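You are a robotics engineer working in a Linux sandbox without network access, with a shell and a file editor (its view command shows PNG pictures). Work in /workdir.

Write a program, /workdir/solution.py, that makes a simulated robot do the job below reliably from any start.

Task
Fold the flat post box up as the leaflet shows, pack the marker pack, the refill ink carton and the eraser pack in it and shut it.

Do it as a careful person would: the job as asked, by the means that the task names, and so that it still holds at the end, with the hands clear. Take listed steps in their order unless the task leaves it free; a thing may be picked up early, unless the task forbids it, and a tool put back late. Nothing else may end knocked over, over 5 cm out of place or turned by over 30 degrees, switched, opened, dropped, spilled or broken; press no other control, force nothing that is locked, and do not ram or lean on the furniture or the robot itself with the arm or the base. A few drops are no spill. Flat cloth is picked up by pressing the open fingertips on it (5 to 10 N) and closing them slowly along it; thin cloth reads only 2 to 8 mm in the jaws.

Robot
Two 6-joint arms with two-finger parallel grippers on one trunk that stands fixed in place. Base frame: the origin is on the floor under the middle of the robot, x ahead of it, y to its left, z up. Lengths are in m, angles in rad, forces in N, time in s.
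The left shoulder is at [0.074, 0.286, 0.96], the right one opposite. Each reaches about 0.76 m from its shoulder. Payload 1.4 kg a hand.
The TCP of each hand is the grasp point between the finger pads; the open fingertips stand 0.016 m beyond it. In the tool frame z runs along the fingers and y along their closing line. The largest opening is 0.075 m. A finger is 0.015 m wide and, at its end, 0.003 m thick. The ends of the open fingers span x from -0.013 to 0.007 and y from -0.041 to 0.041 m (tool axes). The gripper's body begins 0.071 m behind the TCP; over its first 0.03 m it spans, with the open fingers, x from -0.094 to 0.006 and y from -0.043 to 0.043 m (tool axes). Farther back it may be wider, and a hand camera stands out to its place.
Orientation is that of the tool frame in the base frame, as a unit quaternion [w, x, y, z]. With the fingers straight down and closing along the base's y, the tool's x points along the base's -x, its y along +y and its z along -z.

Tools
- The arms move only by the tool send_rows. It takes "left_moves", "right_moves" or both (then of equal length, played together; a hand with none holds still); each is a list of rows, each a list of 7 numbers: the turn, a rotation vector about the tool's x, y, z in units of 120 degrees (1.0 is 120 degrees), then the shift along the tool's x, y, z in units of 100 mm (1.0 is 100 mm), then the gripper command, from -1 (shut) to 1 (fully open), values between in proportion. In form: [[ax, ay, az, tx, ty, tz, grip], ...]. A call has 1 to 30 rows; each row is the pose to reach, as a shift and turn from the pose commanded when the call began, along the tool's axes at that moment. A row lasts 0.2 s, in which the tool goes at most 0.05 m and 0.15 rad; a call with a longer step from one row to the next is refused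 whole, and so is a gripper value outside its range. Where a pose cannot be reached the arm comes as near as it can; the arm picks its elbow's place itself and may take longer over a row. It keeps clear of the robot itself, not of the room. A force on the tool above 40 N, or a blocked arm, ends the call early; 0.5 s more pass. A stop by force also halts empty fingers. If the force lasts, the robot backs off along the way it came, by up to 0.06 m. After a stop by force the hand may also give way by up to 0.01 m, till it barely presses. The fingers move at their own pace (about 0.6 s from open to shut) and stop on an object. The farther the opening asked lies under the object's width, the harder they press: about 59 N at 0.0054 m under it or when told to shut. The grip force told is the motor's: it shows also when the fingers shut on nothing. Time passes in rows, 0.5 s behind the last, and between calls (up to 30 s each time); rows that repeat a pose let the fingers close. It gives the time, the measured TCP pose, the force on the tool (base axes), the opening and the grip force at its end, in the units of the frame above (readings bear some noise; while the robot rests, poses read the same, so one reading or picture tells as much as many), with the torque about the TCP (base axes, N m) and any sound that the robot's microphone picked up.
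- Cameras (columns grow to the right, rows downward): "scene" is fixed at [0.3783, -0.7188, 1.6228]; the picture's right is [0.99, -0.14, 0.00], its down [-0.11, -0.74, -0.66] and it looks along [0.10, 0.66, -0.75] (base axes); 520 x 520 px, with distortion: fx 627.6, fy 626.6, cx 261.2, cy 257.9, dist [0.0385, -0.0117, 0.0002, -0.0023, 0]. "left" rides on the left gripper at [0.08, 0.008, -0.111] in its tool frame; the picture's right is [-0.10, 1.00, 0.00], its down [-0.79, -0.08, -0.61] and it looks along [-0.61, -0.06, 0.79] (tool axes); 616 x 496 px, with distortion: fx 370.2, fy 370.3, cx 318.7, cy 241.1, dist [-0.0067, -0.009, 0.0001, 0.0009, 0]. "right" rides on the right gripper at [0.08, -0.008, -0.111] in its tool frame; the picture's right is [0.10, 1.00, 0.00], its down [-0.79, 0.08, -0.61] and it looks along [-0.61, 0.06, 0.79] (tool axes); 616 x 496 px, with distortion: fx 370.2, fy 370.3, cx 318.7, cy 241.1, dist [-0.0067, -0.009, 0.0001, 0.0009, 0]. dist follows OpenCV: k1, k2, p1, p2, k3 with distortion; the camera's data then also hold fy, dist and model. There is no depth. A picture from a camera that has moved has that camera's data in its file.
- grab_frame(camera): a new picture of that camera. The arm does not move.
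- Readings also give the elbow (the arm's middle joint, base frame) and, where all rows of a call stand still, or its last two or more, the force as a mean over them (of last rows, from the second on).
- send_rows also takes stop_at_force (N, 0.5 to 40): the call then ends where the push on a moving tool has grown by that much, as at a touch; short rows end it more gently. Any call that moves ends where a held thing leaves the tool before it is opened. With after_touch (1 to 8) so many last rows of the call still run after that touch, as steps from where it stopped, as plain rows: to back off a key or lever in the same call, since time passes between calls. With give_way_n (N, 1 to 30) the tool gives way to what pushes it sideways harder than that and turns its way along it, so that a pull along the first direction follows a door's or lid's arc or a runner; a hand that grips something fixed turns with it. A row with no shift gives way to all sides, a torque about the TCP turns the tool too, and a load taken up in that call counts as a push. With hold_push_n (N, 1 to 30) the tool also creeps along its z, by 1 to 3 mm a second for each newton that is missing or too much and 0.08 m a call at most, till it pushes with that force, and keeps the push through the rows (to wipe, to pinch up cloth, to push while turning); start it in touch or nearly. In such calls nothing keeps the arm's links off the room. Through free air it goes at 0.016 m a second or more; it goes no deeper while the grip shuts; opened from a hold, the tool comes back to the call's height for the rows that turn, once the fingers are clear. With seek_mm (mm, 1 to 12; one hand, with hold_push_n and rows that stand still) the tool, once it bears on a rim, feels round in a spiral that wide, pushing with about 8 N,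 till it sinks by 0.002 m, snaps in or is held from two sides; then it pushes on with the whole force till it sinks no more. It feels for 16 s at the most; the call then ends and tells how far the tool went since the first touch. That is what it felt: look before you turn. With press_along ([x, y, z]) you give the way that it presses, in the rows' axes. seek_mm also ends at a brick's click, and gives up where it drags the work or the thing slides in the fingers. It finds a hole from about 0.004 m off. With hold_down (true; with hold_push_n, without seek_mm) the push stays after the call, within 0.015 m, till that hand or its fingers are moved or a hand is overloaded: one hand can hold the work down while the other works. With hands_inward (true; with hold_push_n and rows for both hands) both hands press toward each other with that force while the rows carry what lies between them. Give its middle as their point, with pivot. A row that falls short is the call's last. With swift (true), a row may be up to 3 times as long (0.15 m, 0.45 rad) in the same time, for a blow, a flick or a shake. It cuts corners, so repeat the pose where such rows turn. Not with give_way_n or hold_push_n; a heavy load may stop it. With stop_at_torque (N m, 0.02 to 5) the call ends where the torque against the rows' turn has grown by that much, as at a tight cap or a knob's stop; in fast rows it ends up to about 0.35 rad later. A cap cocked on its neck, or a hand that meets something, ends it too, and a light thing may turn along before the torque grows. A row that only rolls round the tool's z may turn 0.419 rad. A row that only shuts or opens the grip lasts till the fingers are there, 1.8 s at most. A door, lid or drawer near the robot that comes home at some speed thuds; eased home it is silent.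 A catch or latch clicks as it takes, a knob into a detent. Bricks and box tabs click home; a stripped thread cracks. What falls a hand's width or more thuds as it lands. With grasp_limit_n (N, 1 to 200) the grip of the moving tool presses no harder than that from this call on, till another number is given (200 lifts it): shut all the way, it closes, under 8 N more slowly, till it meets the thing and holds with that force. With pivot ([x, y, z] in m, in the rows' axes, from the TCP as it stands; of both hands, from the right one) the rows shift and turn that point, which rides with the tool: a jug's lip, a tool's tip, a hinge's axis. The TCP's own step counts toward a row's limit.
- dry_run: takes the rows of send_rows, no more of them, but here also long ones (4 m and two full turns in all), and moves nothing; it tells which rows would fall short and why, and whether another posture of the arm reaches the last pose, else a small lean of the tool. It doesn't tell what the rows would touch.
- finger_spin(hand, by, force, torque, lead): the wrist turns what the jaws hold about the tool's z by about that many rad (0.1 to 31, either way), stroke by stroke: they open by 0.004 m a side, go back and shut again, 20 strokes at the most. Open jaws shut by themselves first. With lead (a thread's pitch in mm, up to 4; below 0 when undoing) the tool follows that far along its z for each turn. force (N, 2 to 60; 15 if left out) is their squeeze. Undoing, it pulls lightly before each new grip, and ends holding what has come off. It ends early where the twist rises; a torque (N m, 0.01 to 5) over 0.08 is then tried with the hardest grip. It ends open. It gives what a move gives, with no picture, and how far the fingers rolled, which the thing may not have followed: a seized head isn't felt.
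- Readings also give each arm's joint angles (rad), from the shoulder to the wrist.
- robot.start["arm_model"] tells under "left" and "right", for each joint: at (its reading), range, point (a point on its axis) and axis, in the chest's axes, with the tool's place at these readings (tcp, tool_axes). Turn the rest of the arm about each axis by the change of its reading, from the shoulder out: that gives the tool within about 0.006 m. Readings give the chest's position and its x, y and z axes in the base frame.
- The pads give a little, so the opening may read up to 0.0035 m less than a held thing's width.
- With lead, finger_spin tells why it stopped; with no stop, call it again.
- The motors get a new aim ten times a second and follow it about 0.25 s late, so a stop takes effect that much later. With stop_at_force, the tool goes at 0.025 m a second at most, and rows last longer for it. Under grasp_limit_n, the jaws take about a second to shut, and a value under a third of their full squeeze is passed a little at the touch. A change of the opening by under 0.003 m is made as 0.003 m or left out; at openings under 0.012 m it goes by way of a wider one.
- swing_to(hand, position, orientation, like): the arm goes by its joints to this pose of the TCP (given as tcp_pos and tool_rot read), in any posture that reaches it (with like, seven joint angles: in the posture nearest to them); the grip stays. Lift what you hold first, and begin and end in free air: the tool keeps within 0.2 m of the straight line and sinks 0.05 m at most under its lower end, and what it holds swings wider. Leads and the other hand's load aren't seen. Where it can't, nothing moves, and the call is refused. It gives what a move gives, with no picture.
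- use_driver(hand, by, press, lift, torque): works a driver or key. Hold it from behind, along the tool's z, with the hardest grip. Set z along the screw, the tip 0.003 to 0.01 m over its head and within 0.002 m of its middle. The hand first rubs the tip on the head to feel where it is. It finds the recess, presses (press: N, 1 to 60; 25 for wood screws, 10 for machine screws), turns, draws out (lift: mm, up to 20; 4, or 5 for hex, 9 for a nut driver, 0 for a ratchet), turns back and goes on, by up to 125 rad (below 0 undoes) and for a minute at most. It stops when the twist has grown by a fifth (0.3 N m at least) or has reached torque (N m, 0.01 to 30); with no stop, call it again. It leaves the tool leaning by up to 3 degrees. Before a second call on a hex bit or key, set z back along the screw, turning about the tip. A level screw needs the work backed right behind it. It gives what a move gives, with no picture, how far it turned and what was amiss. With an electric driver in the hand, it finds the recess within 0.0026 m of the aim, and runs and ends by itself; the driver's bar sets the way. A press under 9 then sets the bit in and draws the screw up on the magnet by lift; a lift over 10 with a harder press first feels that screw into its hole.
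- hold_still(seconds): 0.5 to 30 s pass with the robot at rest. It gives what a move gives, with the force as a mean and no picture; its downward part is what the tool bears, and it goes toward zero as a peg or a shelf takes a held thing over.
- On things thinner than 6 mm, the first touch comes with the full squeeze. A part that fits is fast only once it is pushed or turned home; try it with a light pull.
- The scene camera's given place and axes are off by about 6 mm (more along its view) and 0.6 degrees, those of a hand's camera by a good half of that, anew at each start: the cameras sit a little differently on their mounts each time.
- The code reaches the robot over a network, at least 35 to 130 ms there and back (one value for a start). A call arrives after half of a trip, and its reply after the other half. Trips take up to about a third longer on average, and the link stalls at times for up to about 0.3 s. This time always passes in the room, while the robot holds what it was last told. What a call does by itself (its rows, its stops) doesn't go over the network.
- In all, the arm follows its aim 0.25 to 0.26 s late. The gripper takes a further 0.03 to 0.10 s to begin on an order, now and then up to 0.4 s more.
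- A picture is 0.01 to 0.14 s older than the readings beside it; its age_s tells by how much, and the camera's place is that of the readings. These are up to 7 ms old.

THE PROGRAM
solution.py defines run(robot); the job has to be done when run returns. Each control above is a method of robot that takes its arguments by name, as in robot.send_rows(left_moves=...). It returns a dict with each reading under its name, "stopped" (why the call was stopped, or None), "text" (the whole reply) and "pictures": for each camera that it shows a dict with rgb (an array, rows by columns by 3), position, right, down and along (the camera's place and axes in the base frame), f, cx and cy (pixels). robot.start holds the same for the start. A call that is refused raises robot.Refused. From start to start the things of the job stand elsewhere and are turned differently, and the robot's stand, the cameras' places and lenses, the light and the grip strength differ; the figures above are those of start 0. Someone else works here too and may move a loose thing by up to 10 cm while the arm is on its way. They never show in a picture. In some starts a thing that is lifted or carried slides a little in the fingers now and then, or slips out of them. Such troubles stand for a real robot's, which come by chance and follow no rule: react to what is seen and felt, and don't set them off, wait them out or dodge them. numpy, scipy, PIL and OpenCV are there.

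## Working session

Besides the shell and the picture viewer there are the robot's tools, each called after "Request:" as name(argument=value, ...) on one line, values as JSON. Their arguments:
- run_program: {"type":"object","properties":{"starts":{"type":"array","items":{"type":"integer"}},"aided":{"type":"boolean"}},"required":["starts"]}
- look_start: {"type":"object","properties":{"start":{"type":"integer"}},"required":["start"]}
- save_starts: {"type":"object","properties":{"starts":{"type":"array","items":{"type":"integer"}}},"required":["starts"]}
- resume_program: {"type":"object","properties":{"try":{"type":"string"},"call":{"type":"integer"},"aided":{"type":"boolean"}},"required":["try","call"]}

Start 0 reads:
time: 0.0
left_tcp_pos: [0.2704, 0.0517, 0.9825]
left_tool_rot: [0.005, 0.0, 1.0, 0.004]
left_force: [-0.5, 1.5, -0.1]
left_ft_torque: [0.0, 0.01, -0.01]
left_gripper_width: 0.075
left_grip_force: 0.1
left_joint angles: [0.778, 0.321, 0.0, 1.44, 1.379, 1.583, 0.778]
left_elbow: [0.133, 0.2269, 1.2099]
right_tcp_pos: [0.2212, -0.5048, 1.0253]
right_tool_rot: [0.002, 0.002, 1.0, -0.006]
right_force: [-1.0, -0.4, -0.2]
right_ft_torque: [-0.01, -0.03, -0.01]
right_gripper_width: 0.075
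right_grip_force: 0.1
right_joint angles: [-0.782, 0.072, 0.0, 1.571, 1.489, 1.578, -0.777]
right_elbow: [0.0879, -0.3269, 1.2229]
chest position: [-0.0, -0.0, 0.9599]
chest axes: [[1.0, 0.0004, 0.0], [-0.0004, 1.0, 0.0], [0.0, 0.0, 1.0]]
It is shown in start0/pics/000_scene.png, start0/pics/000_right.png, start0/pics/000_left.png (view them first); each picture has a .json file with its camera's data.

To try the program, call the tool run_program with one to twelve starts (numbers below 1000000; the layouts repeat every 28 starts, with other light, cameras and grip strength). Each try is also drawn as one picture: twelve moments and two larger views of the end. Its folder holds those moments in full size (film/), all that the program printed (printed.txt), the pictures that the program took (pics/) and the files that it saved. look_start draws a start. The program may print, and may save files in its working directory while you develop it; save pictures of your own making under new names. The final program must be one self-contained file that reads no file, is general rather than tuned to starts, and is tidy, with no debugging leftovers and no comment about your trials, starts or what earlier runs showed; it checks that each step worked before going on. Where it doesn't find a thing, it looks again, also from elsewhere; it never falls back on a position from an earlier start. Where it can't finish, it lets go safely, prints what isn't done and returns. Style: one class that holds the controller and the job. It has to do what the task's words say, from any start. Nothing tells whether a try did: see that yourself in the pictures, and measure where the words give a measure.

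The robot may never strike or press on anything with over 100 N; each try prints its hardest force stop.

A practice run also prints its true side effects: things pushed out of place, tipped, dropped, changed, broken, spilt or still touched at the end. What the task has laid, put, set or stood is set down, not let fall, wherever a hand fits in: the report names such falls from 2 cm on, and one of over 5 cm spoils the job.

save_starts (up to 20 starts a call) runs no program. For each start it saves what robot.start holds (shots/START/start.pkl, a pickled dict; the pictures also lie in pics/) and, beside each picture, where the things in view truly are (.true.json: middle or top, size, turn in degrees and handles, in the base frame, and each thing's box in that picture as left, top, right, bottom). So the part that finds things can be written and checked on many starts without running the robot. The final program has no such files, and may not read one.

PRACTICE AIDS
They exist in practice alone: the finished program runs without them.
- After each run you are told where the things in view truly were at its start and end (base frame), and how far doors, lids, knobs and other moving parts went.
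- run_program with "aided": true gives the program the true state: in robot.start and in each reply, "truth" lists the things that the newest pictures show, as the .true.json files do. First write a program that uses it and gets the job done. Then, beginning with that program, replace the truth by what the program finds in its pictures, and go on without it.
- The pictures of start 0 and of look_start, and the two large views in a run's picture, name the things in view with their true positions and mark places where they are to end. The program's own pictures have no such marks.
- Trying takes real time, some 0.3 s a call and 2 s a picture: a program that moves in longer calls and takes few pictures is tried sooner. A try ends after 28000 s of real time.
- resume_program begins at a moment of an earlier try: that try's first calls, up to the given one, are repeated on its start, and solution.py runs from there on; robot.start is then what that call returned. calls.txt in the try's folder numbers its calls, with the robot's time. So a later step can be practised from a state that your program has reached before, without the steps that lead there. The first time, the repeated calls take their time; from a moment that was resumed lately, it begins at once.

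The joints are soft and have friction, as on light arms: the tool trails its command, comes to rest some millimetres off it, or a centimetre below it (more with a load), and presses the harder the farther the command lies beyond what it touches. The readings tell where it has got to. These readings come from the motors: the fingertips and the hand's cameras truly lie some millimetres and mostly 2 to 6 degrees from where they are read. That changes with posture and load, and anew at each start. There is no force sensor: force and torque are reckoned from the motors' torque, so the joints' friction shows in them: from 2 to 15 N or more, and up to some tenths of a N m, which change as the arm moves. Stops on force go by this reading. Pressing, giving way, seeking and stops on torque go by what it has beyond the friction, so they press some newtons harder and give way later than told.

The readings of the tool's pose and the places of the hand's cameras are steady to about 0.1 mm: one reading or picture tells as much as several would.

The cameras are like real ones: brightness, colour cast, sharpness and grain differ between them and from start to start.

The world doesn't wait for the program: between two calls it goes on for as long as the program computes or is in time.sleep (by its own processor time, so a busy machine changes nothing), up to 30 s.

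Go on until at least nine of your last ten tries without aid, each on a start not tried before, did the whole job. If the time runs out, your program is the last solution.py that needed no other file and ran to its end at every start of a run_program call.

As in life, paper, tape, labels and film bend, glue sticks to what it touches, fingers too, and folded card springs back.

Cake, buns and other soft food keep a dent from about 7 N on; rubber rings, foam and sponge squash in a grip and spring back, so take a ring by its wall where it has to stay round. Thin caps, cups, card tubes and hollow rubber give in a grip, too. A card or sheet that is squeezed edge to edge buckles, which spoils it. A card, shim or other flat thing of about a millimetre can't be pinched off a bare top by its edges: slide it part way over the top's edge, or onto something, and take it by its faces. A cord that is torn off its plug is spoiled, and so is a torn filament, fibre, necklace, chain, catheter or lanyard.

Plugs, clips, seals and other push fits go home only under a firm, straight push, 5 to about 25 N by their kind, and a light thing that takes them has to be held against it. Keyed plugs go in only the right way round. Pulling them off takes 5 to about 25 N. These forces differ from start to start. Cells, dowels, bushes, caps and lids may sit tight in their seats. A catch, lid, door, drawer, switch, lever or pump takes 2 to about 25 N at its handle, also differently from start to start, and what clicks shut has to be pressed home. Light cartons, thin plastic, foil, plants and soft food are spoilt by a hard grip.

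```bash
cd /workdir; ls -laR . | head -50; cat start0/pics/*.json; nproc; free -g; python3 -c "import cv2, scipy, numpy; print(cv2.__version__, scipy.__version__, numpy.__version__)"
```

```text
.:
total 16
drwxr-xr-x  4 agent agent 4096 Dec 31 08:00 .
drwxr-xr-x 22 root  root  4096 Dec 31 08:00 ..
drwxr-xr-x  2 agent agent 4096 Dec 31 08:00 pics
drwxr-xr-x  3 agent agent 4096 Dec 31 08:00 start0

./pics:
total 8
drwxr-xr-x 2 agent agent 4096 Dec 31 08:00 .
drwxr-xr-x 4 agent agent 4096 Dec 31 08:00 ..

./start0:
total 12
drwxr-xr-x 3 agent agent 4096 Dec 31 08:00 .
drwxr-xr-x 4 agent agent 4096 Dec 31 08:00 ..
drwxr-xr-x 2 agent agent 4096 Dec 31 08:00 pics

./start0/pics:
total 1216
drwxr-xr-x 2 agent agent   4096 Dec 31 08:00 .
drwxr-xr-x 3 agent agent   4096 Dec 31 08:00 ..
-rw-r--r-- 1 agent agent    274 Jan  1  1970 000_left.json
-rw-r--r-- 1 agent agent 406843 Jan  1  1970 000_left.png
-rw-r--r-- 1 agent agent    278 Jan  1  1970 000_right.json
-rw-r--r-- 1 agent agent 362640 Jan  1  1970 000_right.png
-rw-r--r-- 1 agent agent    277 Jan  1  1970 000_scene.json
-rw-r--r-- 1 agent agent 448184 Jan  1  1970 000_scene.png
{"position": [0.189, 0.0581, 1.0926], "right": [0.0984, 0.9951, 0.0092], "down": [0.7806, -0.083, 0.6195], "along": [0.6172, -0.0537, -0.785], "f": 370.2, "cx": 318.7, "cy": 241.1, "fy": 370.3, "dist": [-0.0067, -0.009, 0.0001, 0.0009, 0], "model": "radial", "age_s": 0.043}{"position": [0.1405, -0.5101, 1.1361], "right": [-0.0928, 0.9957, -0.0122], "down": [0.7853, 0.0807, 0.6138], "along": [0.6121, 0.0475, -0.7893], "f": 370.2, "cx": 318.7, "cy": 241.1, "fy": 370.3, "dist": [-0.0067, -0.009, 0.0001, 0.0009, 0], "model": "radial", "age_s": 0.053}{"position": [0.3783, -0.7188, 1.6228], "right": [0.9895, -0.1448, 0.0], "down": [-0.1084, -0.7405, -0.6632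], "along": [0.096, 0.6562, -0.7484], "f": 627.6, "cx": 261.2, "cy": 257.9, "fy": 626.6, "dist": [0.0385, -0.0117, 0.0002, -0.0023, 0], "model": "radial", "age_s": 0.063}2
               total        used        free      shared  buff/cache   available
Mem:               3           0           3           0           0           3
Swap:              0           0           0
4.12.0 1.16.1 2.3.5
```

View /workdir/start0/pics/000_scene.png

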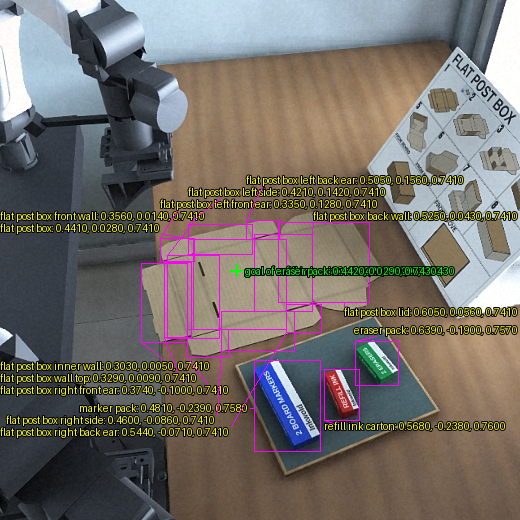

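View /workdir/start0/pics/000_left.png

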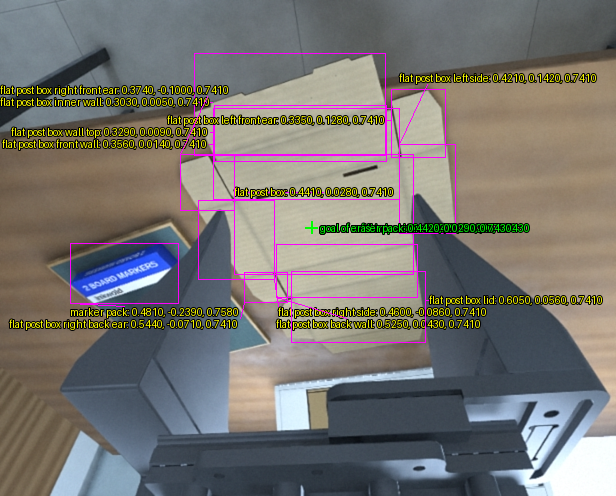

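View /workdir/start0/pics/000_right.png

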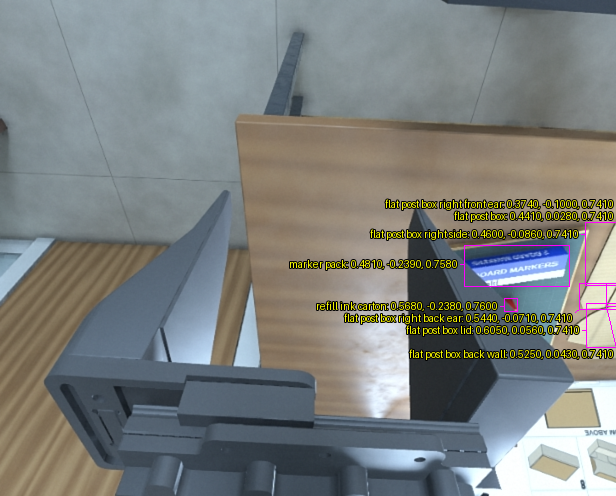

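Request:
save_starts(starts=[0,1,2,3,4,5,6,7,8,9,10,11,12,13,14,15,16,17,18,19])

```text
shots/0: start.pkl, pics/000_scene.true.json, pics/000_right.true.json, pics/000_left.true.json
shots/1: start.pkl, pics/000_scene.true.json, pics/000_right.true.json, pics/000_left.true.json
shots/2: start.pkl, pics/000_scene.true.json, pics/000_right.true.json, pics/000_left.true.json
shots/3: start.pkl, pics/000_scene.true.json, pics/000_right.true.json, pics/000_left.true.json
shots/4: start.pkl, pics/000_scene.true.json, pics/000_right.true.json, pics/000_left.true.json
shots/5: start.pkl, pics/000_scene.true.json, pics/000_right.true.json, pics/000_left.true.json
shots/6: start.pkl, pics/000_scene.true.json, pics/000_right.true.json, pics/000_left.true.json
shots/7: start.pkl, pics/000_scene.true.json, pics/000_right.true.json, pics/000_left.true.json
shots/8: start.pkl, pics/000_scene.true.json, pics/000_right.true.json, pics/000_left.true.json
shots/9: start.pkl, pics/000_scene.true.json, pics/000_right.true.json, pics/000_left.true.json
shots/10: start.pkl, pics/000_scene.true.json, pics/000_right.true.json, pics/000_left.true.json
shots/11: start.pkl, pics/000_scene.true.json, pics/000_right.true.json, pics/000_left.true.json
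shots/12: start.pkl, pics/000_scene.true.json, pics/000_right.true.json, pics/000_left.true.json
shots/13: start.pkl, pics/000_scene.true.json, pics/000_right.true.json, pics/000_left.true.json
shots/14: start.pkl, pics/000_scene.true.json, pics/000_right.true.json, pics/000_left.true.json
shots/15: start.pkl, pics/000_scene.true.json, pics/000_right.true.json, pics/000_left.true.json
shots/16: start.pkl, pics/000_scene.true.json, pics/000_right.true.json, pics/000_left.true.json
shots/17: start.pkl, pics/000_scene.true.json, pics/000_right.true.json, pics/000_left.true.json
shots/18: start.pkl, pics/000_scene.true.json, pics/000_right.true.json, pics/000_left.true.json
shots/19: start.pkl, pics/000_scene.true.json, pics/000_right.true.json, pics/000_left.true.json
```

Request:
save_starts(starts=[20,21,22,23,24,25,26,27])

```text
shots/20: start.pkl, pics/000_scene.true.json, pics/000_right.true.json, pics/000_left.true.json
shots/21: start.pkl, pics/000_scene.true.json, pics/000_right.true.json, pics/000_left.true.json
shots/22: start.pkl, pics/000_scene.true.json, pics/000_right.true.json, pics/000_left.true.json
shots/23: start.pkl, pics/000_scene.true.json, pics/000_right.true.json, pics/000_left.true.json
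shots/24: start.pkl, pics/000_scene.true.json, pics/000_right.true.json, pics/000_left.true.json
shots/25: start.pkl, pics/000_scene.true.json, pics/000_right.true.json, pics/000_left.true.json
shots/26: start.pkl, pics/000_scene.true.json, pics/000_right.true.json, pics/000_left.true.json
shots/27: start.pkl, pics/000_scene.true.json, pics/000_right.true.json, pics/000_left.true.json
```

```bash
cd /workdir; ls -R shots/0; cat shots/0/pics/000_scene.true.json; python3 -c "
import pickle
d=pickle.load(open('shots/0/start.pkl','rb'))
for k,v in d.items():
    if k=='pictures':
        for c,p in v.items(): print(c,{a:(b if a!='rgb' else b.shape) for a,b in p.items()})
    else: print(k,repr(v))
"
```

```text
shots/0:
pics
start.pkl

shots/0/pics:
000_left.json
000_left.png
000_left.true.json
000_right.json
000_right.png
000_right.true.json
000_scene.json
000_scene.png
000_scene.true.json
{"time_s": 0.0, "things": [{"name": "flat post box", "centre": [0.441, 0.028, 0.741], "size": [0.183, 0.123, 0.003], "yaw": -80.0, "tilt": 0, "foot_top_z": [0.74, 0.743], "box": [193, 239, 286, 329]}, {"name": "marker pack", "centre": [0.481, -0.239, 0.758], "size": [0.142, 0.042, 0.018], "yaw": 106.0, "tilt": 0, "foot_top_z": [0.749, 0.767], "box": [254, 360, 320, 451]}, {"name": "flat post box inside", "top": [0.442, 0.029, 0.743], "size": [0.156, 0.086], "yaw": -80.0}, {"name": "refill ink carton", "centre": [0.568, -0.238, 0.76], "size": [0.072, 0.026, 0.022], "yaw": 99.0, "tilt": 0, "foot_top_z": [0.749, 0.771], "box": [324, 369, 359, 420]}, {"name": "eraser pack", "centre": [0.639, -0.19, 0.757], "size": [0.066, 0.034, 0.017], "yaw": 111.0, "tilt": 0, "foot_top_z": [0.749, 0.766], "box": [355, 341, 398, 385]}, {"name": "flat post box inner wall", "centre": [0.303, 0.005, 0.741], "handles":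 [[0.287, 0.002, 0.741]], "moves": "turns", "axis": [-0.17, 0.99, 0.0], "pivot": [0.326, 0.009, 0.741], "now": -0.0, "shut_open": [90.0, 0.0], "box": [141, 263, 187, 342]}, {"name": "flat post box wall top", "centre": [0.329, 0.009, 0.741], "moves": "turns", "axis": [-0.17, 0.99, 0.0], "pivot": [0.333, 0.01, 0.741], "now": -0.0, "shut_open": [90.0, 0.0], "box": [164, 262, 191, 337]}, {"name": "flat post box front wall", "centre": [0.356, 0.014, 0.741], "moves": "turns", "axis": [-0.17, 0.99, 0.0], "pivot": [0.38, 0.018, 0.741], "now": -0.0, "shut_open": [90.0, 0.0], "box": [167, 255, 219, 338]}, {"name": "flat post box left front ear", "centre": [0.335, 0.128, 0.741], "handles": [[0.314, 0.114, 0.741]], "moves": "turns", "axis": [-0.17, 0.99, 0.0], "pivot": [0.364, 0.133, 0.741], "now": -0.0, "shut_open": [90.0, 0.0], "box": [160, 238, 194, 261]}, {"name": "flat post box right front ear", "centre": [0.374, -0.1, 0.741], "handles": [[0.351, -0.1, 0.741]], "moves": "turns", "axis": [-0.17, 0.99, 0.0], "pivot": [0.403, -0.096, 0.741], "now": -0.0, "shut_open": [90.0, 0.0], "box": [187, 329, 228, 357]}, {"name": "flat post box left side", "centre": [0.421, 0.142, 0.741], "moves": "turns", "axis": [0.99, 0.17, 0.0], "pivot": [0.425, 0.119, 0.741], "now": 0.0, "shut_open": [90.0, 0.0], "box": [188, 224, 252, 254]}, {"name": "flat post box right side", "centre": [0.46, -0.086, 0.741], "moves": "turns", "axis": [-0.99, -0.17, 0.0], "pivot": [0.456, -0.062, 0.741], "now": 0.0, "shut_open": [90.0, 0.0], "box": [221, 311, 294, 351]}, {"name": "flat post box back wall", "centre": [0.525, 0.043, 0.741], "moves": "turns", "axis": [0.17, -0.99, 0.0], "pivot": [0.501, 0.039, 0.741], "now": -0.0, "shut_open": [90.0, 0.0], "box": [254, 234, 312, 311]}, {"name": "flat post box left back ear",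 "centre": [0.505, 0.156, 0.741], "handles": [[0.527, 0.15, 0.741]], "moves": "turns", "axis": [0.17, -0.99, 0.0], "pivot": [0.479, 0.153, 0.741], "now": 0.0, "shut_open": [90.0, 0.0], "box": [246, 220, 279, 239]}, {"name": "flat post box right back ear", "centre": [0.544, -0.071, 0.741], "handles": [[0.563, -0.064, 0.741]], "moves": "turns", "axis": [0.17, -0.99, 0.0], "pivot": [0.518, -0.076, 0.741], "now": 0.0, "shut_open": [90.0, 0.0], "box": [286, 304, 321, 332]}, {"name": "flat post box lid", "centre": [0.605, 0.056, 0.741], "moves": "turns", "axis": [0.17, -0.99, 0.0], "pivot": [0.549, 0.047, 0.741], "now": -0.0, "shut_open": [90.0, 0.0], "box": [278, 222, 369, 302]}]}stopped None
text 'time: 0.0\nleft_tcp_pos: [0.2704, 0.0517, 0.9825]\nleft_tool_rot: [0.005, 0.0, 1.0, 0.004]\nleft_force: [-0.5, 1.5, -0.1]\nleft_ft_torque: [0.0, 0.01, -0.01]\nleft_gripper_width: 0.075\nleft_grip_force: 0.1\nleft_joint angles: [0.778, 0.321, 0.0, 1.44, 1.379, 1.583, 0.778]\nleft_elbow: [0.133, 0.2269, 1.2099]\nright_tcp_pos: [0.2212, -0.5048, 1.0253]\nright_tool_rot: [0.002, 0.002, 1.0, -0.006]\nright_force: [-1.0, -0.4, -0.2]\nright_ft_torque: [-0.01, -0.03, -0.01]\nright_gripper_width: 0.075\nright_grip_force: 0.1\nright_joint angles: [-0.782, 0.072, 0.0, 1.571, 1.489, 1.578, -0.777]\nright_elbow: [0.0879, -0.3269, 1.2229]\nchest position: [-0.0, -0.0, 0.9599]\nchest axes: [[1.0, 0.0004, 0.0], [-0.0004, 1.0, 0.0], [0.0, 0.0, 1.0]]'
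time 0.0
left_tcp_pos [0.2704, 0.0517, 0.9825]
left_tool_rot [0.005, 0.0, 1.0, 0.004]
left_force [-0.5, 1.5, -0.1]
left_ft_torque [0.0, 0.01, -0.01]
left_gripper_width 0.075
left_grip_force 0.1
left_joint angles [0.778, 0.321, 0.0, 1.44, 1.379, 1.583, 0.778]
left_elbow [0.133, 0.2269, 1.2099]
right_tcp_pos [0.2212, -0.5048, 1.0253]
right_tool_rot [0.002, 0.002, 1.0, -0.006]
right_force [-1.0, -0.4, -0.2]
right_ft_torque [-0.01, -0.03, -0.01]
right_gripper_width 0.075
right_grip_force 0.1
right_joint angles [-0.782, 0.072, 0.0, 1.571, 1.489, 1.578, -0.777]
right_elbow [0.0879, -0.3269, 1.2229]
chest position [-0.0, -0.0, 0.9599]
chest axes [[1.0, 0.0004, 0.0], [-0.0004, 1.0, 0.0], [0.0, 0.0, 1.0]]
scene {'position': array([ 0.3783, -0.7188,  1.6228]), 'right': array([ 0.9895, -0.1448,  0.    ]), 'down': array([-0.1084, -0.7405, -0.6632]), 'along': array([ 0.096 ,  0.6562, -0.7484]), 'f': 627.6, 'cx': 261.2, 'cy': 257.9, 'fy': 626.6, 'dist': array([ 0.0385, -0.0117,  0.0002, -0.0023,  0.    ]), 'model': 'radial', 'age_s': 0.063, 'rgb': (520, 520, 3)}
right {'position': array([ 0.1405, -0.5101,  1.1361]), 'right': array([-0.0928,  0.9957, -0.0122]), 'down': array([0.7853, 0.0807, 0.6138]), 'along': array([ 0.6121,  0.0475, -0.7893]), 'f': 370.2, 'cx': 318.7, 'cy': 241.1, 'fy': 370.3, 'dist': array([-0.0067, -0.009 ,  0.0001,  0.0009,  0.    ]), 'model': 'radial', 'age_s': 0.053, 'rgb': (496, 616, 3)}
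left {'position': array([0.189 , 0.0581, 1.0926]), 'right': array([0.0984, 0.9951, 0.0092]), 'down': array([ 0.7806, -0.083 ,  0.6195]), 'along': array([ 0.6172, -0.0537, -0.785 ]), 'f': 370.2, 'cx': 318.7, 'cy': 241.1, 'fy': 370.3, 'dist': array([-0.0067, -0.009 ,  0.0001,  0.0009,  0.    ]), 'model': 'radial', 'age_s': 0.043, 'rgb': (496, 616, 3)}
arm_model {'left': {'at': [0.77911, 0.32149, 0.0, 1.43937, 1.37968, 1.58354, 0.77842], 'range': [[-2.58309, 3.01942], [-1.53589, 2.05949], [0.0, 0.0], [0.03491, 3.05433], [-1.53589, 1.53589], [0.03491, 3.10669], [-2.05949, 2.05949]], 'point': [[0.06, 0.3, -0.0409], [0.0742, 0.2859, 0.0], [0.0742, 0.2859, 0.0], [0.1336, 0.2273, 0.2505], [0.3128, 0.0503, 0.2631], [0.341, 0.0225, 0.1892], [0.3132, 0.0506, 0.1538]], 'axis': [[0.0, 0.0, -1.0], [0.7026, 0.7116, 0.0], [0.0, 0.0, 0.0], [0.7026, 0.7116, 0.0], [0.7026, 0.7116, 0.0], [0.7116, -0.7026, 0.0011], [-0.0097, -0.0082, 0.9999]], 'slides': [False, False, False, False, False, False, False], 'tcp': [0.2705, 0.0517, 0.0224], 'tool_axes': [[-1.0, 0.0007, -0.0097], [0.0007, 1.0, 0.0082], [0.0097, 0.0082, -0.9999]]}, 'right': {'at': [-0.78156, 0.07086, 0.0, 1.57132, 1.48877, 1.57708, -0.77702], 'range': [[-2.58309, 3.01942], [-1.53589, 2.05949], [0.0, 0.0], [0.03491, 3.05433], [-1.53589, 1.53589], [0.03491, 3.10669], [-2.05949, 2.05949]], 'point': [[0.06, -0.3, -0.0409], [0.0742, -0.3141, 0.0], [0.0742, -0.3141, 0.0], [0.0875, -0.3272, 0.2633], [0.264, -0.5024, 0.3057], [0.2926, -0.5308, 0.2321], [0.2647, -0.5034, 0.1964]], 'axis': [[0.0, 0.0, 1.0], [0.7043, 0.7099, 0.0], [0.0, 0.0, 0.0], [0.7043, 0.7099, 0.0], [0.7043, 0.7099, 0.0], [-0.7098, 0.7043, -0.0106], [0.0031, -0.012, -0.9999]], 'slides': [False, False, False, False, False, False, False], 'tcp': [0.2211, -0.5047, 0.0653], 'tool_axes':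 [[-1.0, 0.0044, -0.0032], [0.0045, 0.9999, -0.0119], [0.0031, -0.012, -0.9999]]}}
```

```bash
cd /workdir; mkdir -p v; python3 -c "
import json,pickle,numpy as np
for s in range(28):
    t={x['name']:x for x in json.load(open(f'shots/{s}/pics/000_scene.true.json'))['things']}
    d=pickle.load(open(f'shots/{s}/start.pkl','rb'))
    b=t['flat post box']
    print(s,b['centre'],b['size'],b['yaw'],'|',[ (t[n]['centre'],t[n]['size'],t[n]['yaw']) if n in t else None for n in ['marker pack','refill ink carton','eraser pack']])
    print('    ',d['left_tcp_pos'],d['right_tcp_pos'],d['pictures']['scene']['position'],d['chest position'], [n for n in t if not n.startswith('flat') and n not in ['marker pack','refill ink carton','eraser pack']])
"
python3 -c "
from PIL import Image
import pickle
ims=[Image.fromarray(pickle.load(open(f'/workdir/shots/{s}/start.pkl','rb'))['pictures']['scene']['rgb']) for s in range(28)]
for k in range(0,28,12):
    W=Image.new('RGB',(520*4,520*3))
    for i,im in enumerate(ims[k:k+12]): W.paste(im,((i%4)*520,(i//4)*520))
    W.save(f'/workdir/v/all{k}.png')
ims[0].crop((360,40,520,320)).resize((800,1400),Image.BICUBIC).save('/workdir/v/leaf.png')
"
```

```text
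0 [0.441, 0.028, 0.741] [0.183, 0.123, 0.003] -80.0 | [([0.481, -0.239, 0.758], [0.142, 0.042, 0.018], 106.0), ([0.568, -0.238, 0.76], [0.072, 0.026, 0.022], 99.0), ([0.639, -0.19, 0.757], [0.066, 0.034, 0.017], 111.0)]
     [0.2704, 0.0517, 0.9825] [0.2212, -0.5048, 1.0253] [ 0.3783 -0.7188  1.6228] [-0.0, -0.0, 0.9599] []
1 [0.452, 0.174, 0.741] [0.183, 0.123, 0.003] -29.0 | [([0.534, -0.295, 0.758], [0.142, 0.042, 0.018], 175.0), ([0.565, -0.213, 0.76], [0.072, 0.026, 0.022], 168.0), ([0.545, -0.13, 0.757], [0.066, 0.034, 0.017], 180.0)]
     [0.3182, 0.1001, 0.9549] [0.2569, -0.4735, 0.9524] [0.4545 0.7117 1.5462] [-0.0, 0.0001, 0.9599] []
2 [0.295, 0.134, 0.741] [0.183, 0.123, 0.003] -70.0 | [([0.338, -0.248, 0.758], [0.142, 0.042, 0.018], 128.0), ([0.418, -0.214, 0.76], [0.072, 0.026, 0.022], 121.0), ([0.465, -0.143, 0.757], [0.066, 0.034, 0.017], 133.0)]
     [0.3076, 0.1255, 0.9527] [0.3282, -0.2194, 0.953] [0.0619 0.6024 1.4845] [0.0001, 0.0, 0.96] ['goods work board']
3 [0.338, 0.033, 0.741] [0.183, 0.123, 0.003] -58.0 | [([0.539, -0.243, 0.758], [0.142, 0.042, 0.018], -72.0), ([0.452, -0.248, 0.76], [0.072, 0.026, 0.022], -79.0), ([0.384, -0.299, 0.757], [0.066, 0.034, 0.017], -67.0)]
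     [0.2741, 0.0245, 0.9538] [0.2971, -0.259, 1.029] [0.2652 0.5265 1.5335] [0.0, 0.0001, 0.9601] []
4 [0.514, 0.118, 0.741] [0.183, 0.123, 0.003] 5.0 | [([0.581, -0.189, 0.758], [0.142, 0.042, 0.018], -55.0), ([0.499, -0.219, 0.76], [0.072, 0.026, 0.022], -62.0), ([0.448, -0.288, 0.757], [0.066, 0.034, 0.017], -50.0)]
     [0.3046, 0.1265, 0.9935] [0.3383, -0.2037, 0.9538] [0.3338 0.6184 1.5144] [-0.0001, 0.0001, 0.9601] ['goods work board']
5 [0.427, 0.128, 0.741] [0.183, 0.123, 0.003] -108.0 | [([0.42, -0.138, 0.758], [0.142, 0.042, 0.018], -13.0), ([0.378, -0.215, 0.76], [0.072, 0.026, 0.022], -20.0), ([0.386, -0.3, 0.757], [0.066, 0.034, 0.017], -8.0)]
     [0.3189, 0.1098, 0.9531] [0.3057, -0.1353, 0.9836] [ 0.3202 -0.7685  1.3453] [-0.0002, -0.0001, 0.9598] ['goods work board']
6 [0.362, 0.062, 0.741] [0.183, 0.123, 0.003] -51.0 | [([0.46, -0.301, 0.758], [0.142, 0.042, 0.018], -79.0), ([0.373, -0.295, 0.76], [0.072, 0.026, 0.022], -86.0), ([0.299, -0.338, 0.757], [0.066, 0.034, 0.017], -74.0)]
     [0.2738, 0.0107, 0.9538] [0.3429, -0.4278, 0.9537] [0.2142 0.4818 1.6466] [0.0001, 0.0, 0.96] ['goods work board']
7 [0.388, 0.288, 0.741] [0.183, 0.123, 0.003] -58.0 | [([0.516, -0.147, 0.758], [0.142, 0.042, 0.018], -157.0), ([0.504, -0.06, 0.76], [0.072, 0.026, 0.022], -164.0), ([0.448, 0.004, 0.757], [0.066, 0.034, 0.017], -152.0)]
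     [0.3223, 0.232, 0.973] [0.2964, -0.4101, 0.9911] [-0.4539 -0.8981  1.9894] [-0.0003, -0.0002, 0.96] []
8 [0.418, 0.266, 0.741] [0.183, 0.123, 0.003] -87.0 | [([0.47, -0.135, 0.758], [0.142, 0.042, 0.018], 133.0), ([0.547, -0.094, 0.76], [0.072, 0.026, 0.022], 126.0), ([0.588, -0.019, 0.757], [0.066, 0.034, 0.017], 138.0)]
     [0.3719, 0.2812, 0.953] [0.292, -0.4202, 1.0046] [-0.0406  0.6838  1.3844] [0.0001, -0.0, 0.9599] []
9 [0.407, 0.126, 0.741] [0.183, 0.123, 0.003] -105.0 | [([0.361, -0.222, 0.758], [0.142, 0.042, 0.018], 100.0), ([0.448, -0.23, 0.76], [0.072, 0.026, 0.022], 93.0), ([0.523, -0.189, 0.757], [0.066, 0.034, 0.017], 105.0)]
     [0.3124, 0.1185, 0.9754] [0.3028, -0.5495, 0.9542] [-0.0984  0.5387  1.8705] [0.0, -0.0001, 0.96] []
10 [0.314, 0.101, 0.741] [0.183, 0.123, 0.003] -99.0 | [([0.368, -0.18, 0.758], [0.142, 0.042, 0.018], 85.0), ([0.45, -0.211, 0.76], [0.072, 0.026, 0.022], 78.0), ([0.533, -0.192, 0.757], [0.066, 0.034, 0.017], 90.0)]
     [0.3147, 0.1096, 0.9535] [0.2446, -0.4857, 0.9954] [0.2025 0.5018 1.5454] [-0.0001, 0.0, 0.96] []
11 [0.456, 0.163, 0.741] [0.183, 0.123, 0.003] -104.0 | [([0.53, -0.247, 0.758], [0.142, 0.042, 0.018], 165.0), ([0.574, -0.171, 0.76], [0.072, 0.026, 0.022], 158.0), ([0.569, -0.086, 0.757], [0.066, 0.034, 0.017], 170.0)]
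     [0.3133, 0.1136, 0.9945] [0.3262, -0.5258, 0.9531] [0.2574 0.6469 1.4074] [-0.0001, 0.0001, 0.96] []
12 [0.438, 0.07, 0.741] [0.183, 0.123, 0.003] -74.0 | [([0.457, -0.34, 0.758], [0.142, 0.042, 0.018], 178.0), ([0.482, -0.256, 0.76], [0.072, 0.026, 0.022], 171.0), ([0.457, -0.175, 0.757], [0.066, 0.034, 0.017], -177.0)]
     [0.2698, 0.0522, 0.9536] [0.3092, -0.2459, 0.9967] [0.1779 0.4835 1.5563] [-0.0, 0.0001, 0.9601] ['goods work board']
13 [0.387, 0.05, 0.741] [0.183, 0.123, 0.003] -99.0 | [([0.403, -0.199, 0.758], [0.142, 0.042, 0.018], 42.0), ([0.442, -0.276, 0.76], [0.072, 0.026, 0.022], 35.0), ([0.517, -0.318, 0.757], [0.066, 0.034, 0.017], 47.0)]
     [0.2664, 0.063, 1.0021] [0.2649, -0.5845, 0.9538] [0.2539 0.6289 1.3994] [0.0, -0.0001, 0.96] []
14 [0.337, 0.191, 0.741] [0.183, 0.123, 0.003] -59.0 | [([0.34, -0.036, 0.758], [0.142, 0.042, 0.018], 30.0), ([0.362, -0.12, 0.76], [0.072, 0.026, 0.022], 23.0), ([0.427, -0.177, 0.757], [0.066, 0.034, 0.017], 35.0)]
     [0.3081, 0.1354, 0.9532] [0.3209, -0.1018, 0.9534] [0.1493 0.5887 1.5606] [0.0002, 0.0002, 0.96] ['goods work board']
15 [0.28, 0.124, 0.741] [0.183, 0.123, 0.003] -96.0 | [([0.427, -0.238, 0.758], [0.142, 0.042, 0.018], -178.0), ([0.447, -0.153, 0.76], [0.072, 0.026, 0.022], 175.0), ([0.417, -0.073, 0.757], [0.066, 0.034, 0.017], -173.0)]
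     [0.3266, 0.0808, 0.9535] [0.2738, -0.1909, 1.0236] [0.2136 0.691  1.5581] [-0.0001, 0.0001, 0.9601] []
16 [0.43, 0.135, 0.741] [0.183, 0.123, 0.003] -73.0 | [([0.504, -0.255, 0.758], [0.142, 0.042, 0.018], 151.0), ([0.565, -0.192, 0.76], [0.072, 0.026, 0.022], 144.0), ([0.58, -0.108, 0.757], [0.066, 0.034, 0.017], 156.0)]
     [0.2669, 0.0554, 0.9538] [0.3015, -0.5547, 0.9544] [ 0.2207 -0.6845  1.6594] [-0.0001, 0.0, 0.96] []
17 [0.445, 0.265, 0.741] [0.183, 0.123, 0.003] 20.0 | [([0.58, -0.141, 0.758], [0.142, 0.042, 0.018], -110.0), ([0.508, -0.091, 0.76], [0.072, 0.026, 0.022], -117.0), ([0.423, -0.09, 0.757], [0.066, 0.034, 0.017], -105.0)]
     [0.2996, 0.1457, 1.01] [0.2752, -0.4448, 0.9836] [ 0.1089 -0.4766  1.6835] [0.0, 0.0, 0.9599] []
18 [0.444, 0.151, 0.741] [0.183, 0.123, 0.003] -106.0 | [([0.45, -0.158, 0.758], [0.142, 0.042, 0.018], 37.0), ([0.483, -0.239, 0.76], [0.072, 0.026, 0.022], 30.0), ([0.553, -0.287, 0.757], [0.066, 0.034, 0.017], 42.0)]
     [0.3144, 0.1206, 0.9527] [0.2488, -0.4787, 1.022] [0.371  0.6573 1.5196] [-0.0, -0.0, 0.9601] []
19 [0.343, 0.117, 0.741] [0.183, 0.123, 0.003] -79.0 | [([0.497, -0.094, 0.758], [0.142, 0.042, 0.018], -15.0), ([0.453, -0.169, 0.76], [0.072, 0.026, 0.022], -22.0), ([0.457, -0.254, 0.757], [0.066, 0.034, 0.017], -10.0)]
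     [0.3258, 0.0877, 0.9533] [0.3352, -0.209, 0.9532] [0.3465 0.7181 1.3935] [-0.0001, -0.0, 0.9599] ['goods work board']
20 [0.442, 0.228, 0.741] [0.183, 0.123, 0.003] 9.0 | [([0.444, -0.106, 0.758], [0.142, 0.042, 0.018], -14.0), ([0.402, -0.183, 0.76], [0.072, 0.026, 0.022], -21.0), ([0.409, -0.268, 0.757], [0.066, 0.034, 0.017], -9.0)]
     [0.2866, 0.1697, 1.0163] [0.3188, -0.098, 0.9545] [0.1213 0.7386 1.4636] [0.0, 0.0, 0.9599] ['goods work board']
21 [0.452, 0.276, 0.741] [0.183, 0.123, 0.003] -82.0 | [([0.333, -0.051, 0.758], [0.142, 0.042, 0.018], 105.0), ([0.42, -0.052, 0.76], [0.072, 0.026, 0.022], 98.0), ([0.492, -0.005, 0.757], [0.066, 0.034, 0.017], 110.0)]
     [0.3273, 0.2225, 1.0002] [0.2988, -0.4058, 0.9785] [0.0443 0.7461 1.4683] [0.0001, 0.0001, 0.96] ['goods work board']
22 [0.457, 0.03, 0.741] [0.183, 0.123, 0.003] -24.0 | [([0.643, -0.337, 0.758], [0.142, 0.042, 0.018], -85.0), ([0.557, -0.321, 0.76], [0.072, 0.026, 0.022], -92.0), ([0.479, -0.355, 0.757], [0.066, 0.034, 0.017], -80.0)]
     [0.276, 0.001, 0.955] [0.195, -0.5242, 0.9903] [0.0505 0.534  1.4654] [0.0001, -0.0001, 0.9599] []
23 [0.301, 0.217, 0.741] [0.183, 0.123, 0.003] -15.0 | [([0.395, -0.169, 0.758], [0.142, 0.042, 0.018], 96.0), ([0.481, -0.183, 0.76], [0.072, 0.026, 0.022], 89.0), ([0.559, -0.148, 0.757], [0.066, 0.034, 0.017], 101.0)]
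     [0.2971, 0.1584, 0.9901] [0.2738, -0.4476, 0.9794] [0.1106 0.6389 1.6041] [-0.0001, -0.0, 0.96] []
24 [0.499, 0.283, 0.741] [0.183, 0.123, 0.003] 41.0 | [([0.576, -0.173, 0.758], [0.142, 0.042, 0.018], 163.0), ([0.622, -0.098, 0.76], [0.072, 0.026, 0.022], 156.0), ([0.619, -0.013, 0.757], [0.066, 0.034, 0.017], 168.0)]
     [0.3091, 0.2473, 0.9769] [0.2831, -0.4262, 0.9858] [-0.0668 -0.6153  1.9467] [0.0001, 0.0001, 0.96] []
25 [0.441, 0.153, 0.741] [0.183, 0.123, 0.003] -29.0 | [([0.462, -0.258, 0.758], [0.142, 0.042, 0.018], 179.0), ([0.487, -0.174, 0.76], [0.072, 0.026, 0.022], 172.0), ([0.462, -0.092, 0.757], [0.066, 0.034, 0.017], -176.0)]
     [0.3564, 0.1746, 0.9544] [0.2622, -0.4682, 0.9747] [-0.0072  0.6519  1.3624] [0.0001, -0.0, 0.9602] []
26 [0.272, 0.238, 0.741] [0.183, 0.123, 0.003] -95.0 | [([0.349, -0.038, 0.758], [0.142, 0.042, 0.018], 39.0), ([0.384, -0.118, 0.76], [0.072, 0.026, 0.022], 32.0), ([0.456, -0.164, 0.757], [0.066, 0.034, 0.017], 44.0)]
     [0.3012, 0.1366, 0.9536] [0.2743, -0.4433, 0.978] [0.1319 0.605  1.6023] [-0.0, 0.0, 0.96] []
27 [0.379, 0.197, 0.741] [0.183, 0.123, 0.003] -73.0 | [([0.54, -0.141, 0.758], [0.142, 0.042, 0.018], -73.0), ([0.453, -0.143, 0.76], [0.072, 0.026, 0.022], -80.0), ([0.383, -0.192, 0.757], [0.066, 0.034, 0.017], -68.0)]
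     [0.3403, 0.2055, 0.9849] [0.3374, -0.5124, 0.9543] [0.173  0.6538 1.4484] [-0.0001, -0.0003, 0.9599] []
```

View /workdir/v/all0.png

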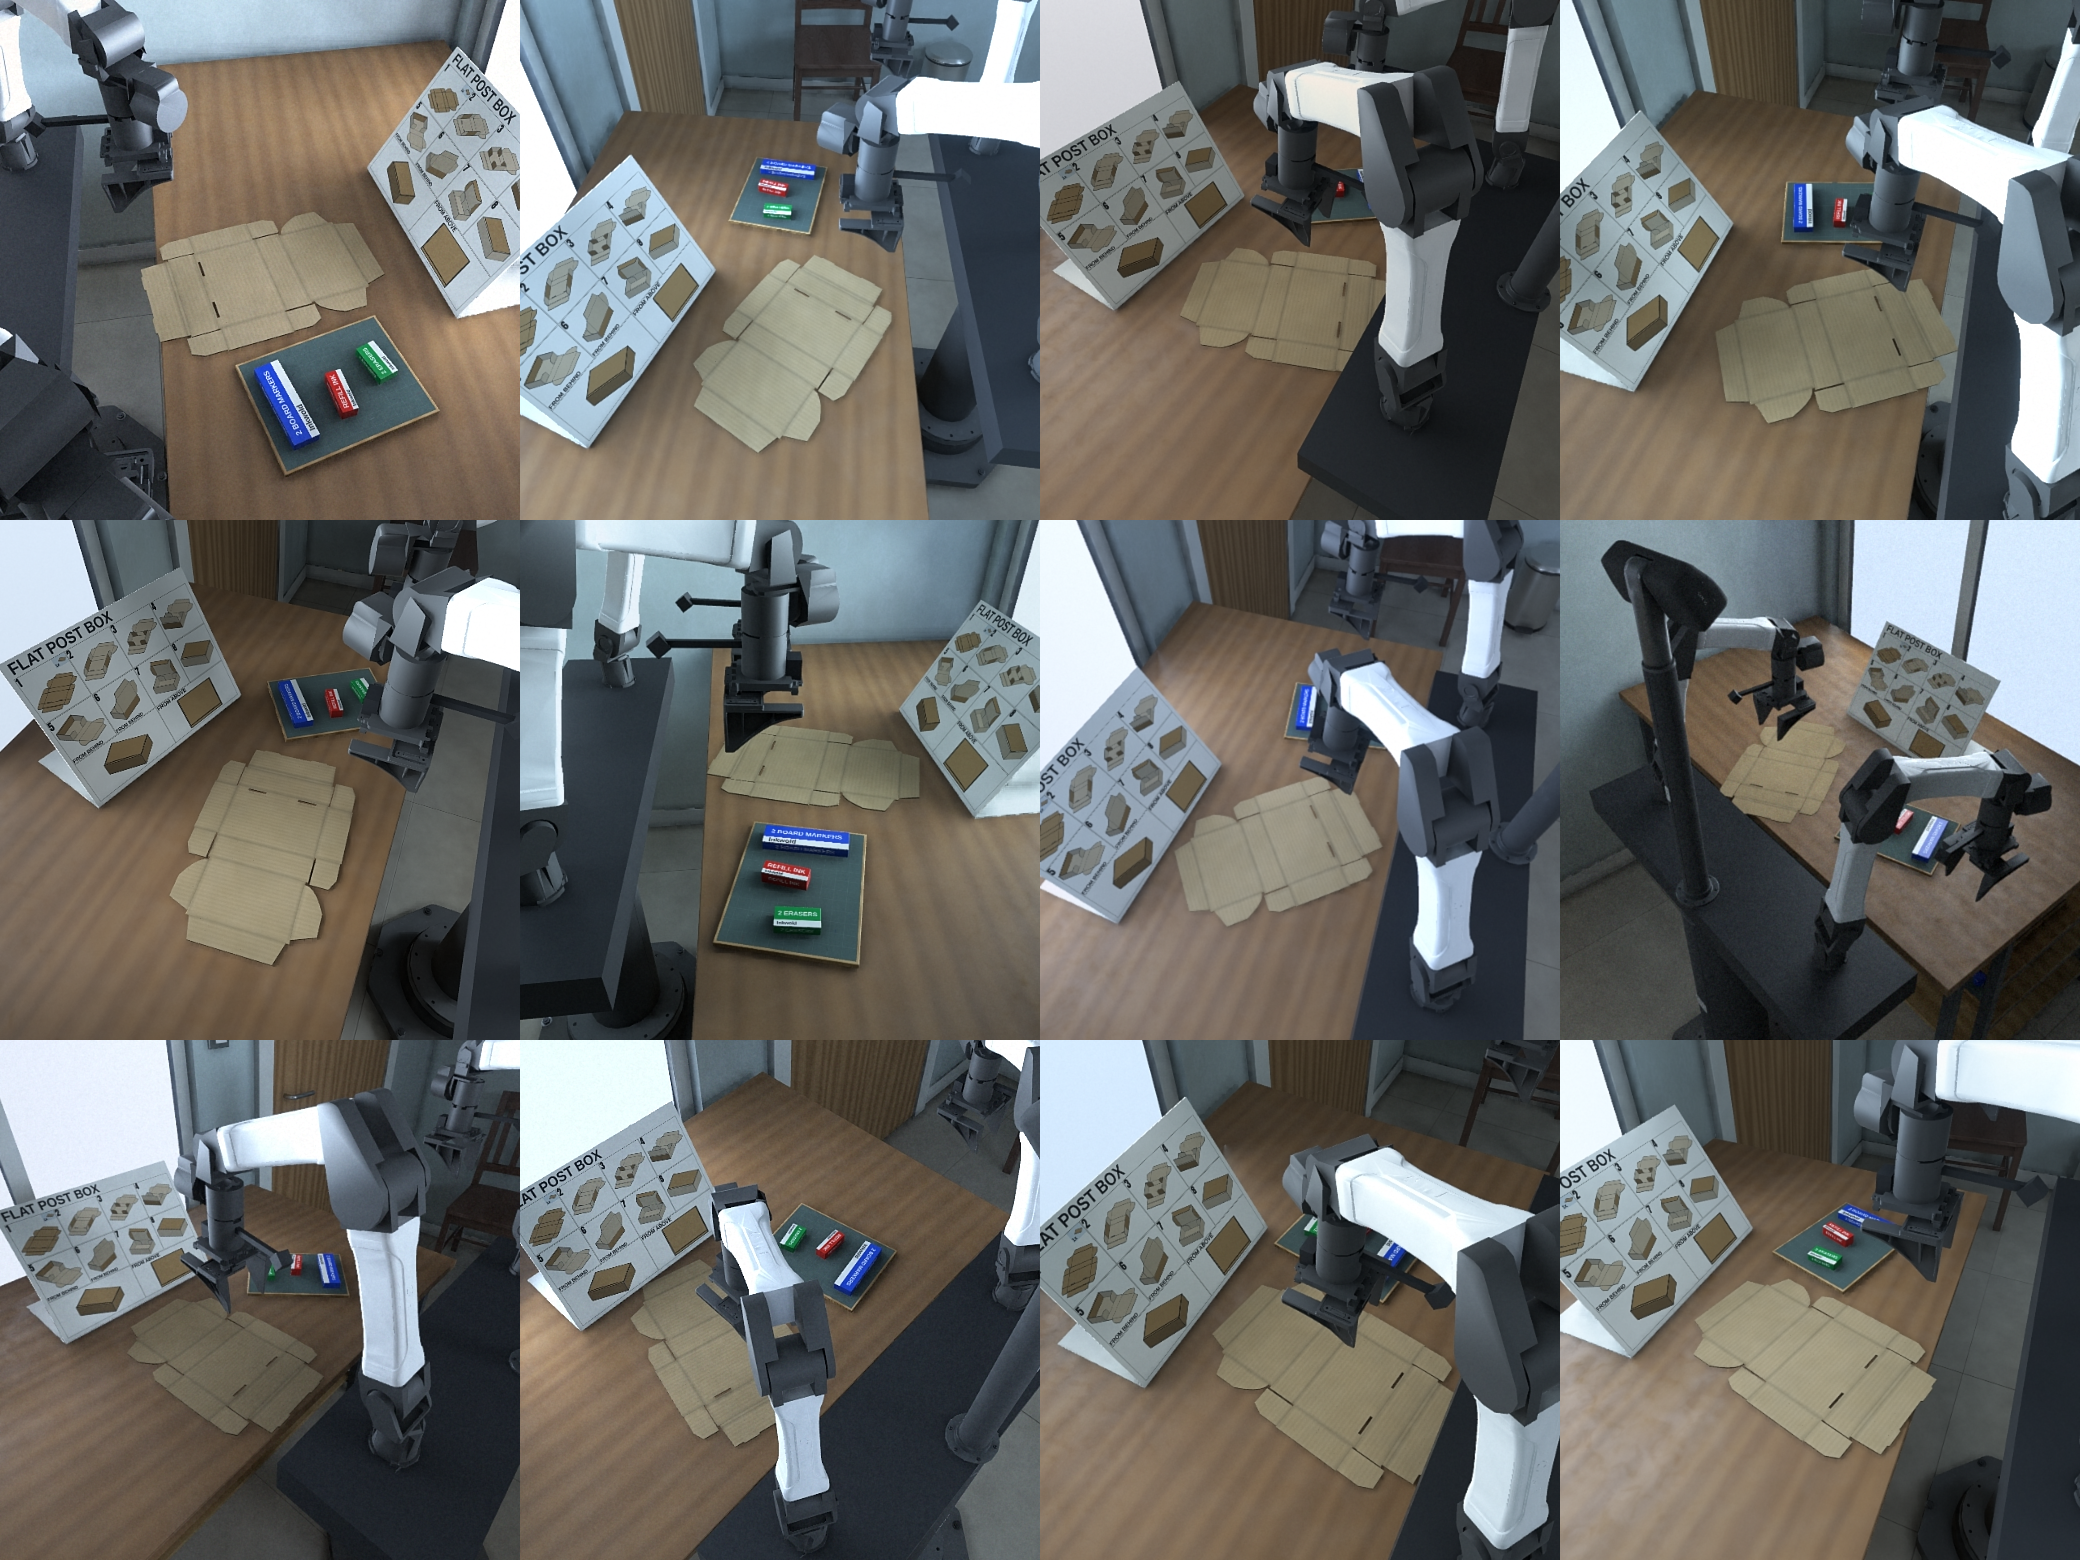

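```bash
cd /workdir; python3 -c "
from PIL import Image
import pickle
ims=[Image.fromarray(pickle.load(open(f'/workdir/shots/{s}/start.pkl','rb'))['pictures']['scene']['rgb']) for s in range(28)]
W=Image.new('RGB',(400*4,400*4))
for i,im in enumerate(ims[12:]): W.paste(im.resize((400,400),Image.LANCZOS),((i%4)*400,(i//4)*400))
W.save(f'/workdir/v/all12.png')
ims[4].crop((0,40,250,290)).resize((1250,1250),Image.BICUBIC).save('/workdir/v/leaf.png')
"; python3 -c "
import json
names={}
for s in range(28):
  for c in ['scene','left','right']:
    for t in json.load(open(f'/workdir/shots/{s}/pics/000_{c}.true.json'))['things']:
        if t['name'] not in names: names[t['name']]=(s,t)
for n,v in names.items():
    if v[0]!=0: print(v)
print(list(names))
"
```

```text
(1, {'name': 'flat post box left lid wing', 'centre': [0.442, 0.372, 0.741], 'handles': [[0.435, 0.389, 0.741]], 'moves': 'turns', 'axis': [0.48, 0.87, 0.0], 'pivot': [0.457, 0.361, 0.741], 'now': 0.0, 'shut_open': [90.0, 0.0], 'box': [263, 390, 301, 442]})
(2, {'name': 'goods work board', 'centre': [0.407, -0.198, 0.744], 'size': [0.2, 0.26, 0.009], 'yaw': 126.0, 'tilt': 0, 'foot_top_z': [0.74, 0.749], 'box': [271, 167, 338, 225]})
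(4, {'name': 'flat post box lid flap', 'centre': [0.493, 0.36, 0.741], 'handles': [[0.492, 0.372, 0.741]], 'moves': 'turns', 'axis': [1.0, 0.09, 0.0], 'pivot': [0.494, 0.34, 0.741], 'now': 0.0, 'shut_open': [90.0, 0.0], 'box': [186, 395, 285, 446]})
(11, {'name': 'flat post box right lid wing', 'centre': [0.593, 0.02, 0.741], 'handles': [[0.601, 0.003, 0.741]], 'moves': 'turns', 'axis': [-0.97, 0.25, 0.0], 'pivot': [0.595, 0.038, 0.741], 'now': 0.0, 'shut_open': [90.0, 0.0], 'box': [211, 239, 250, 268]})
['flat post box', 'marker pack', 'flat post box inside', 'refill ink carton', 'eraser pack', 'flat post box inner wall', 'flat post box wall top', 'flat post box front wall', 'flat post box left front ear', 'flat post box right front ear', 'flat post box left side', 'flat post box right side', 'flat post box back wall', 'flat post box left back ear', 'flat post box right back ear', 'flat post box lid', 'flat post box left lid wing', 'goods work board', 'flat post box lid flap', 'flat post box right lid wing']
```

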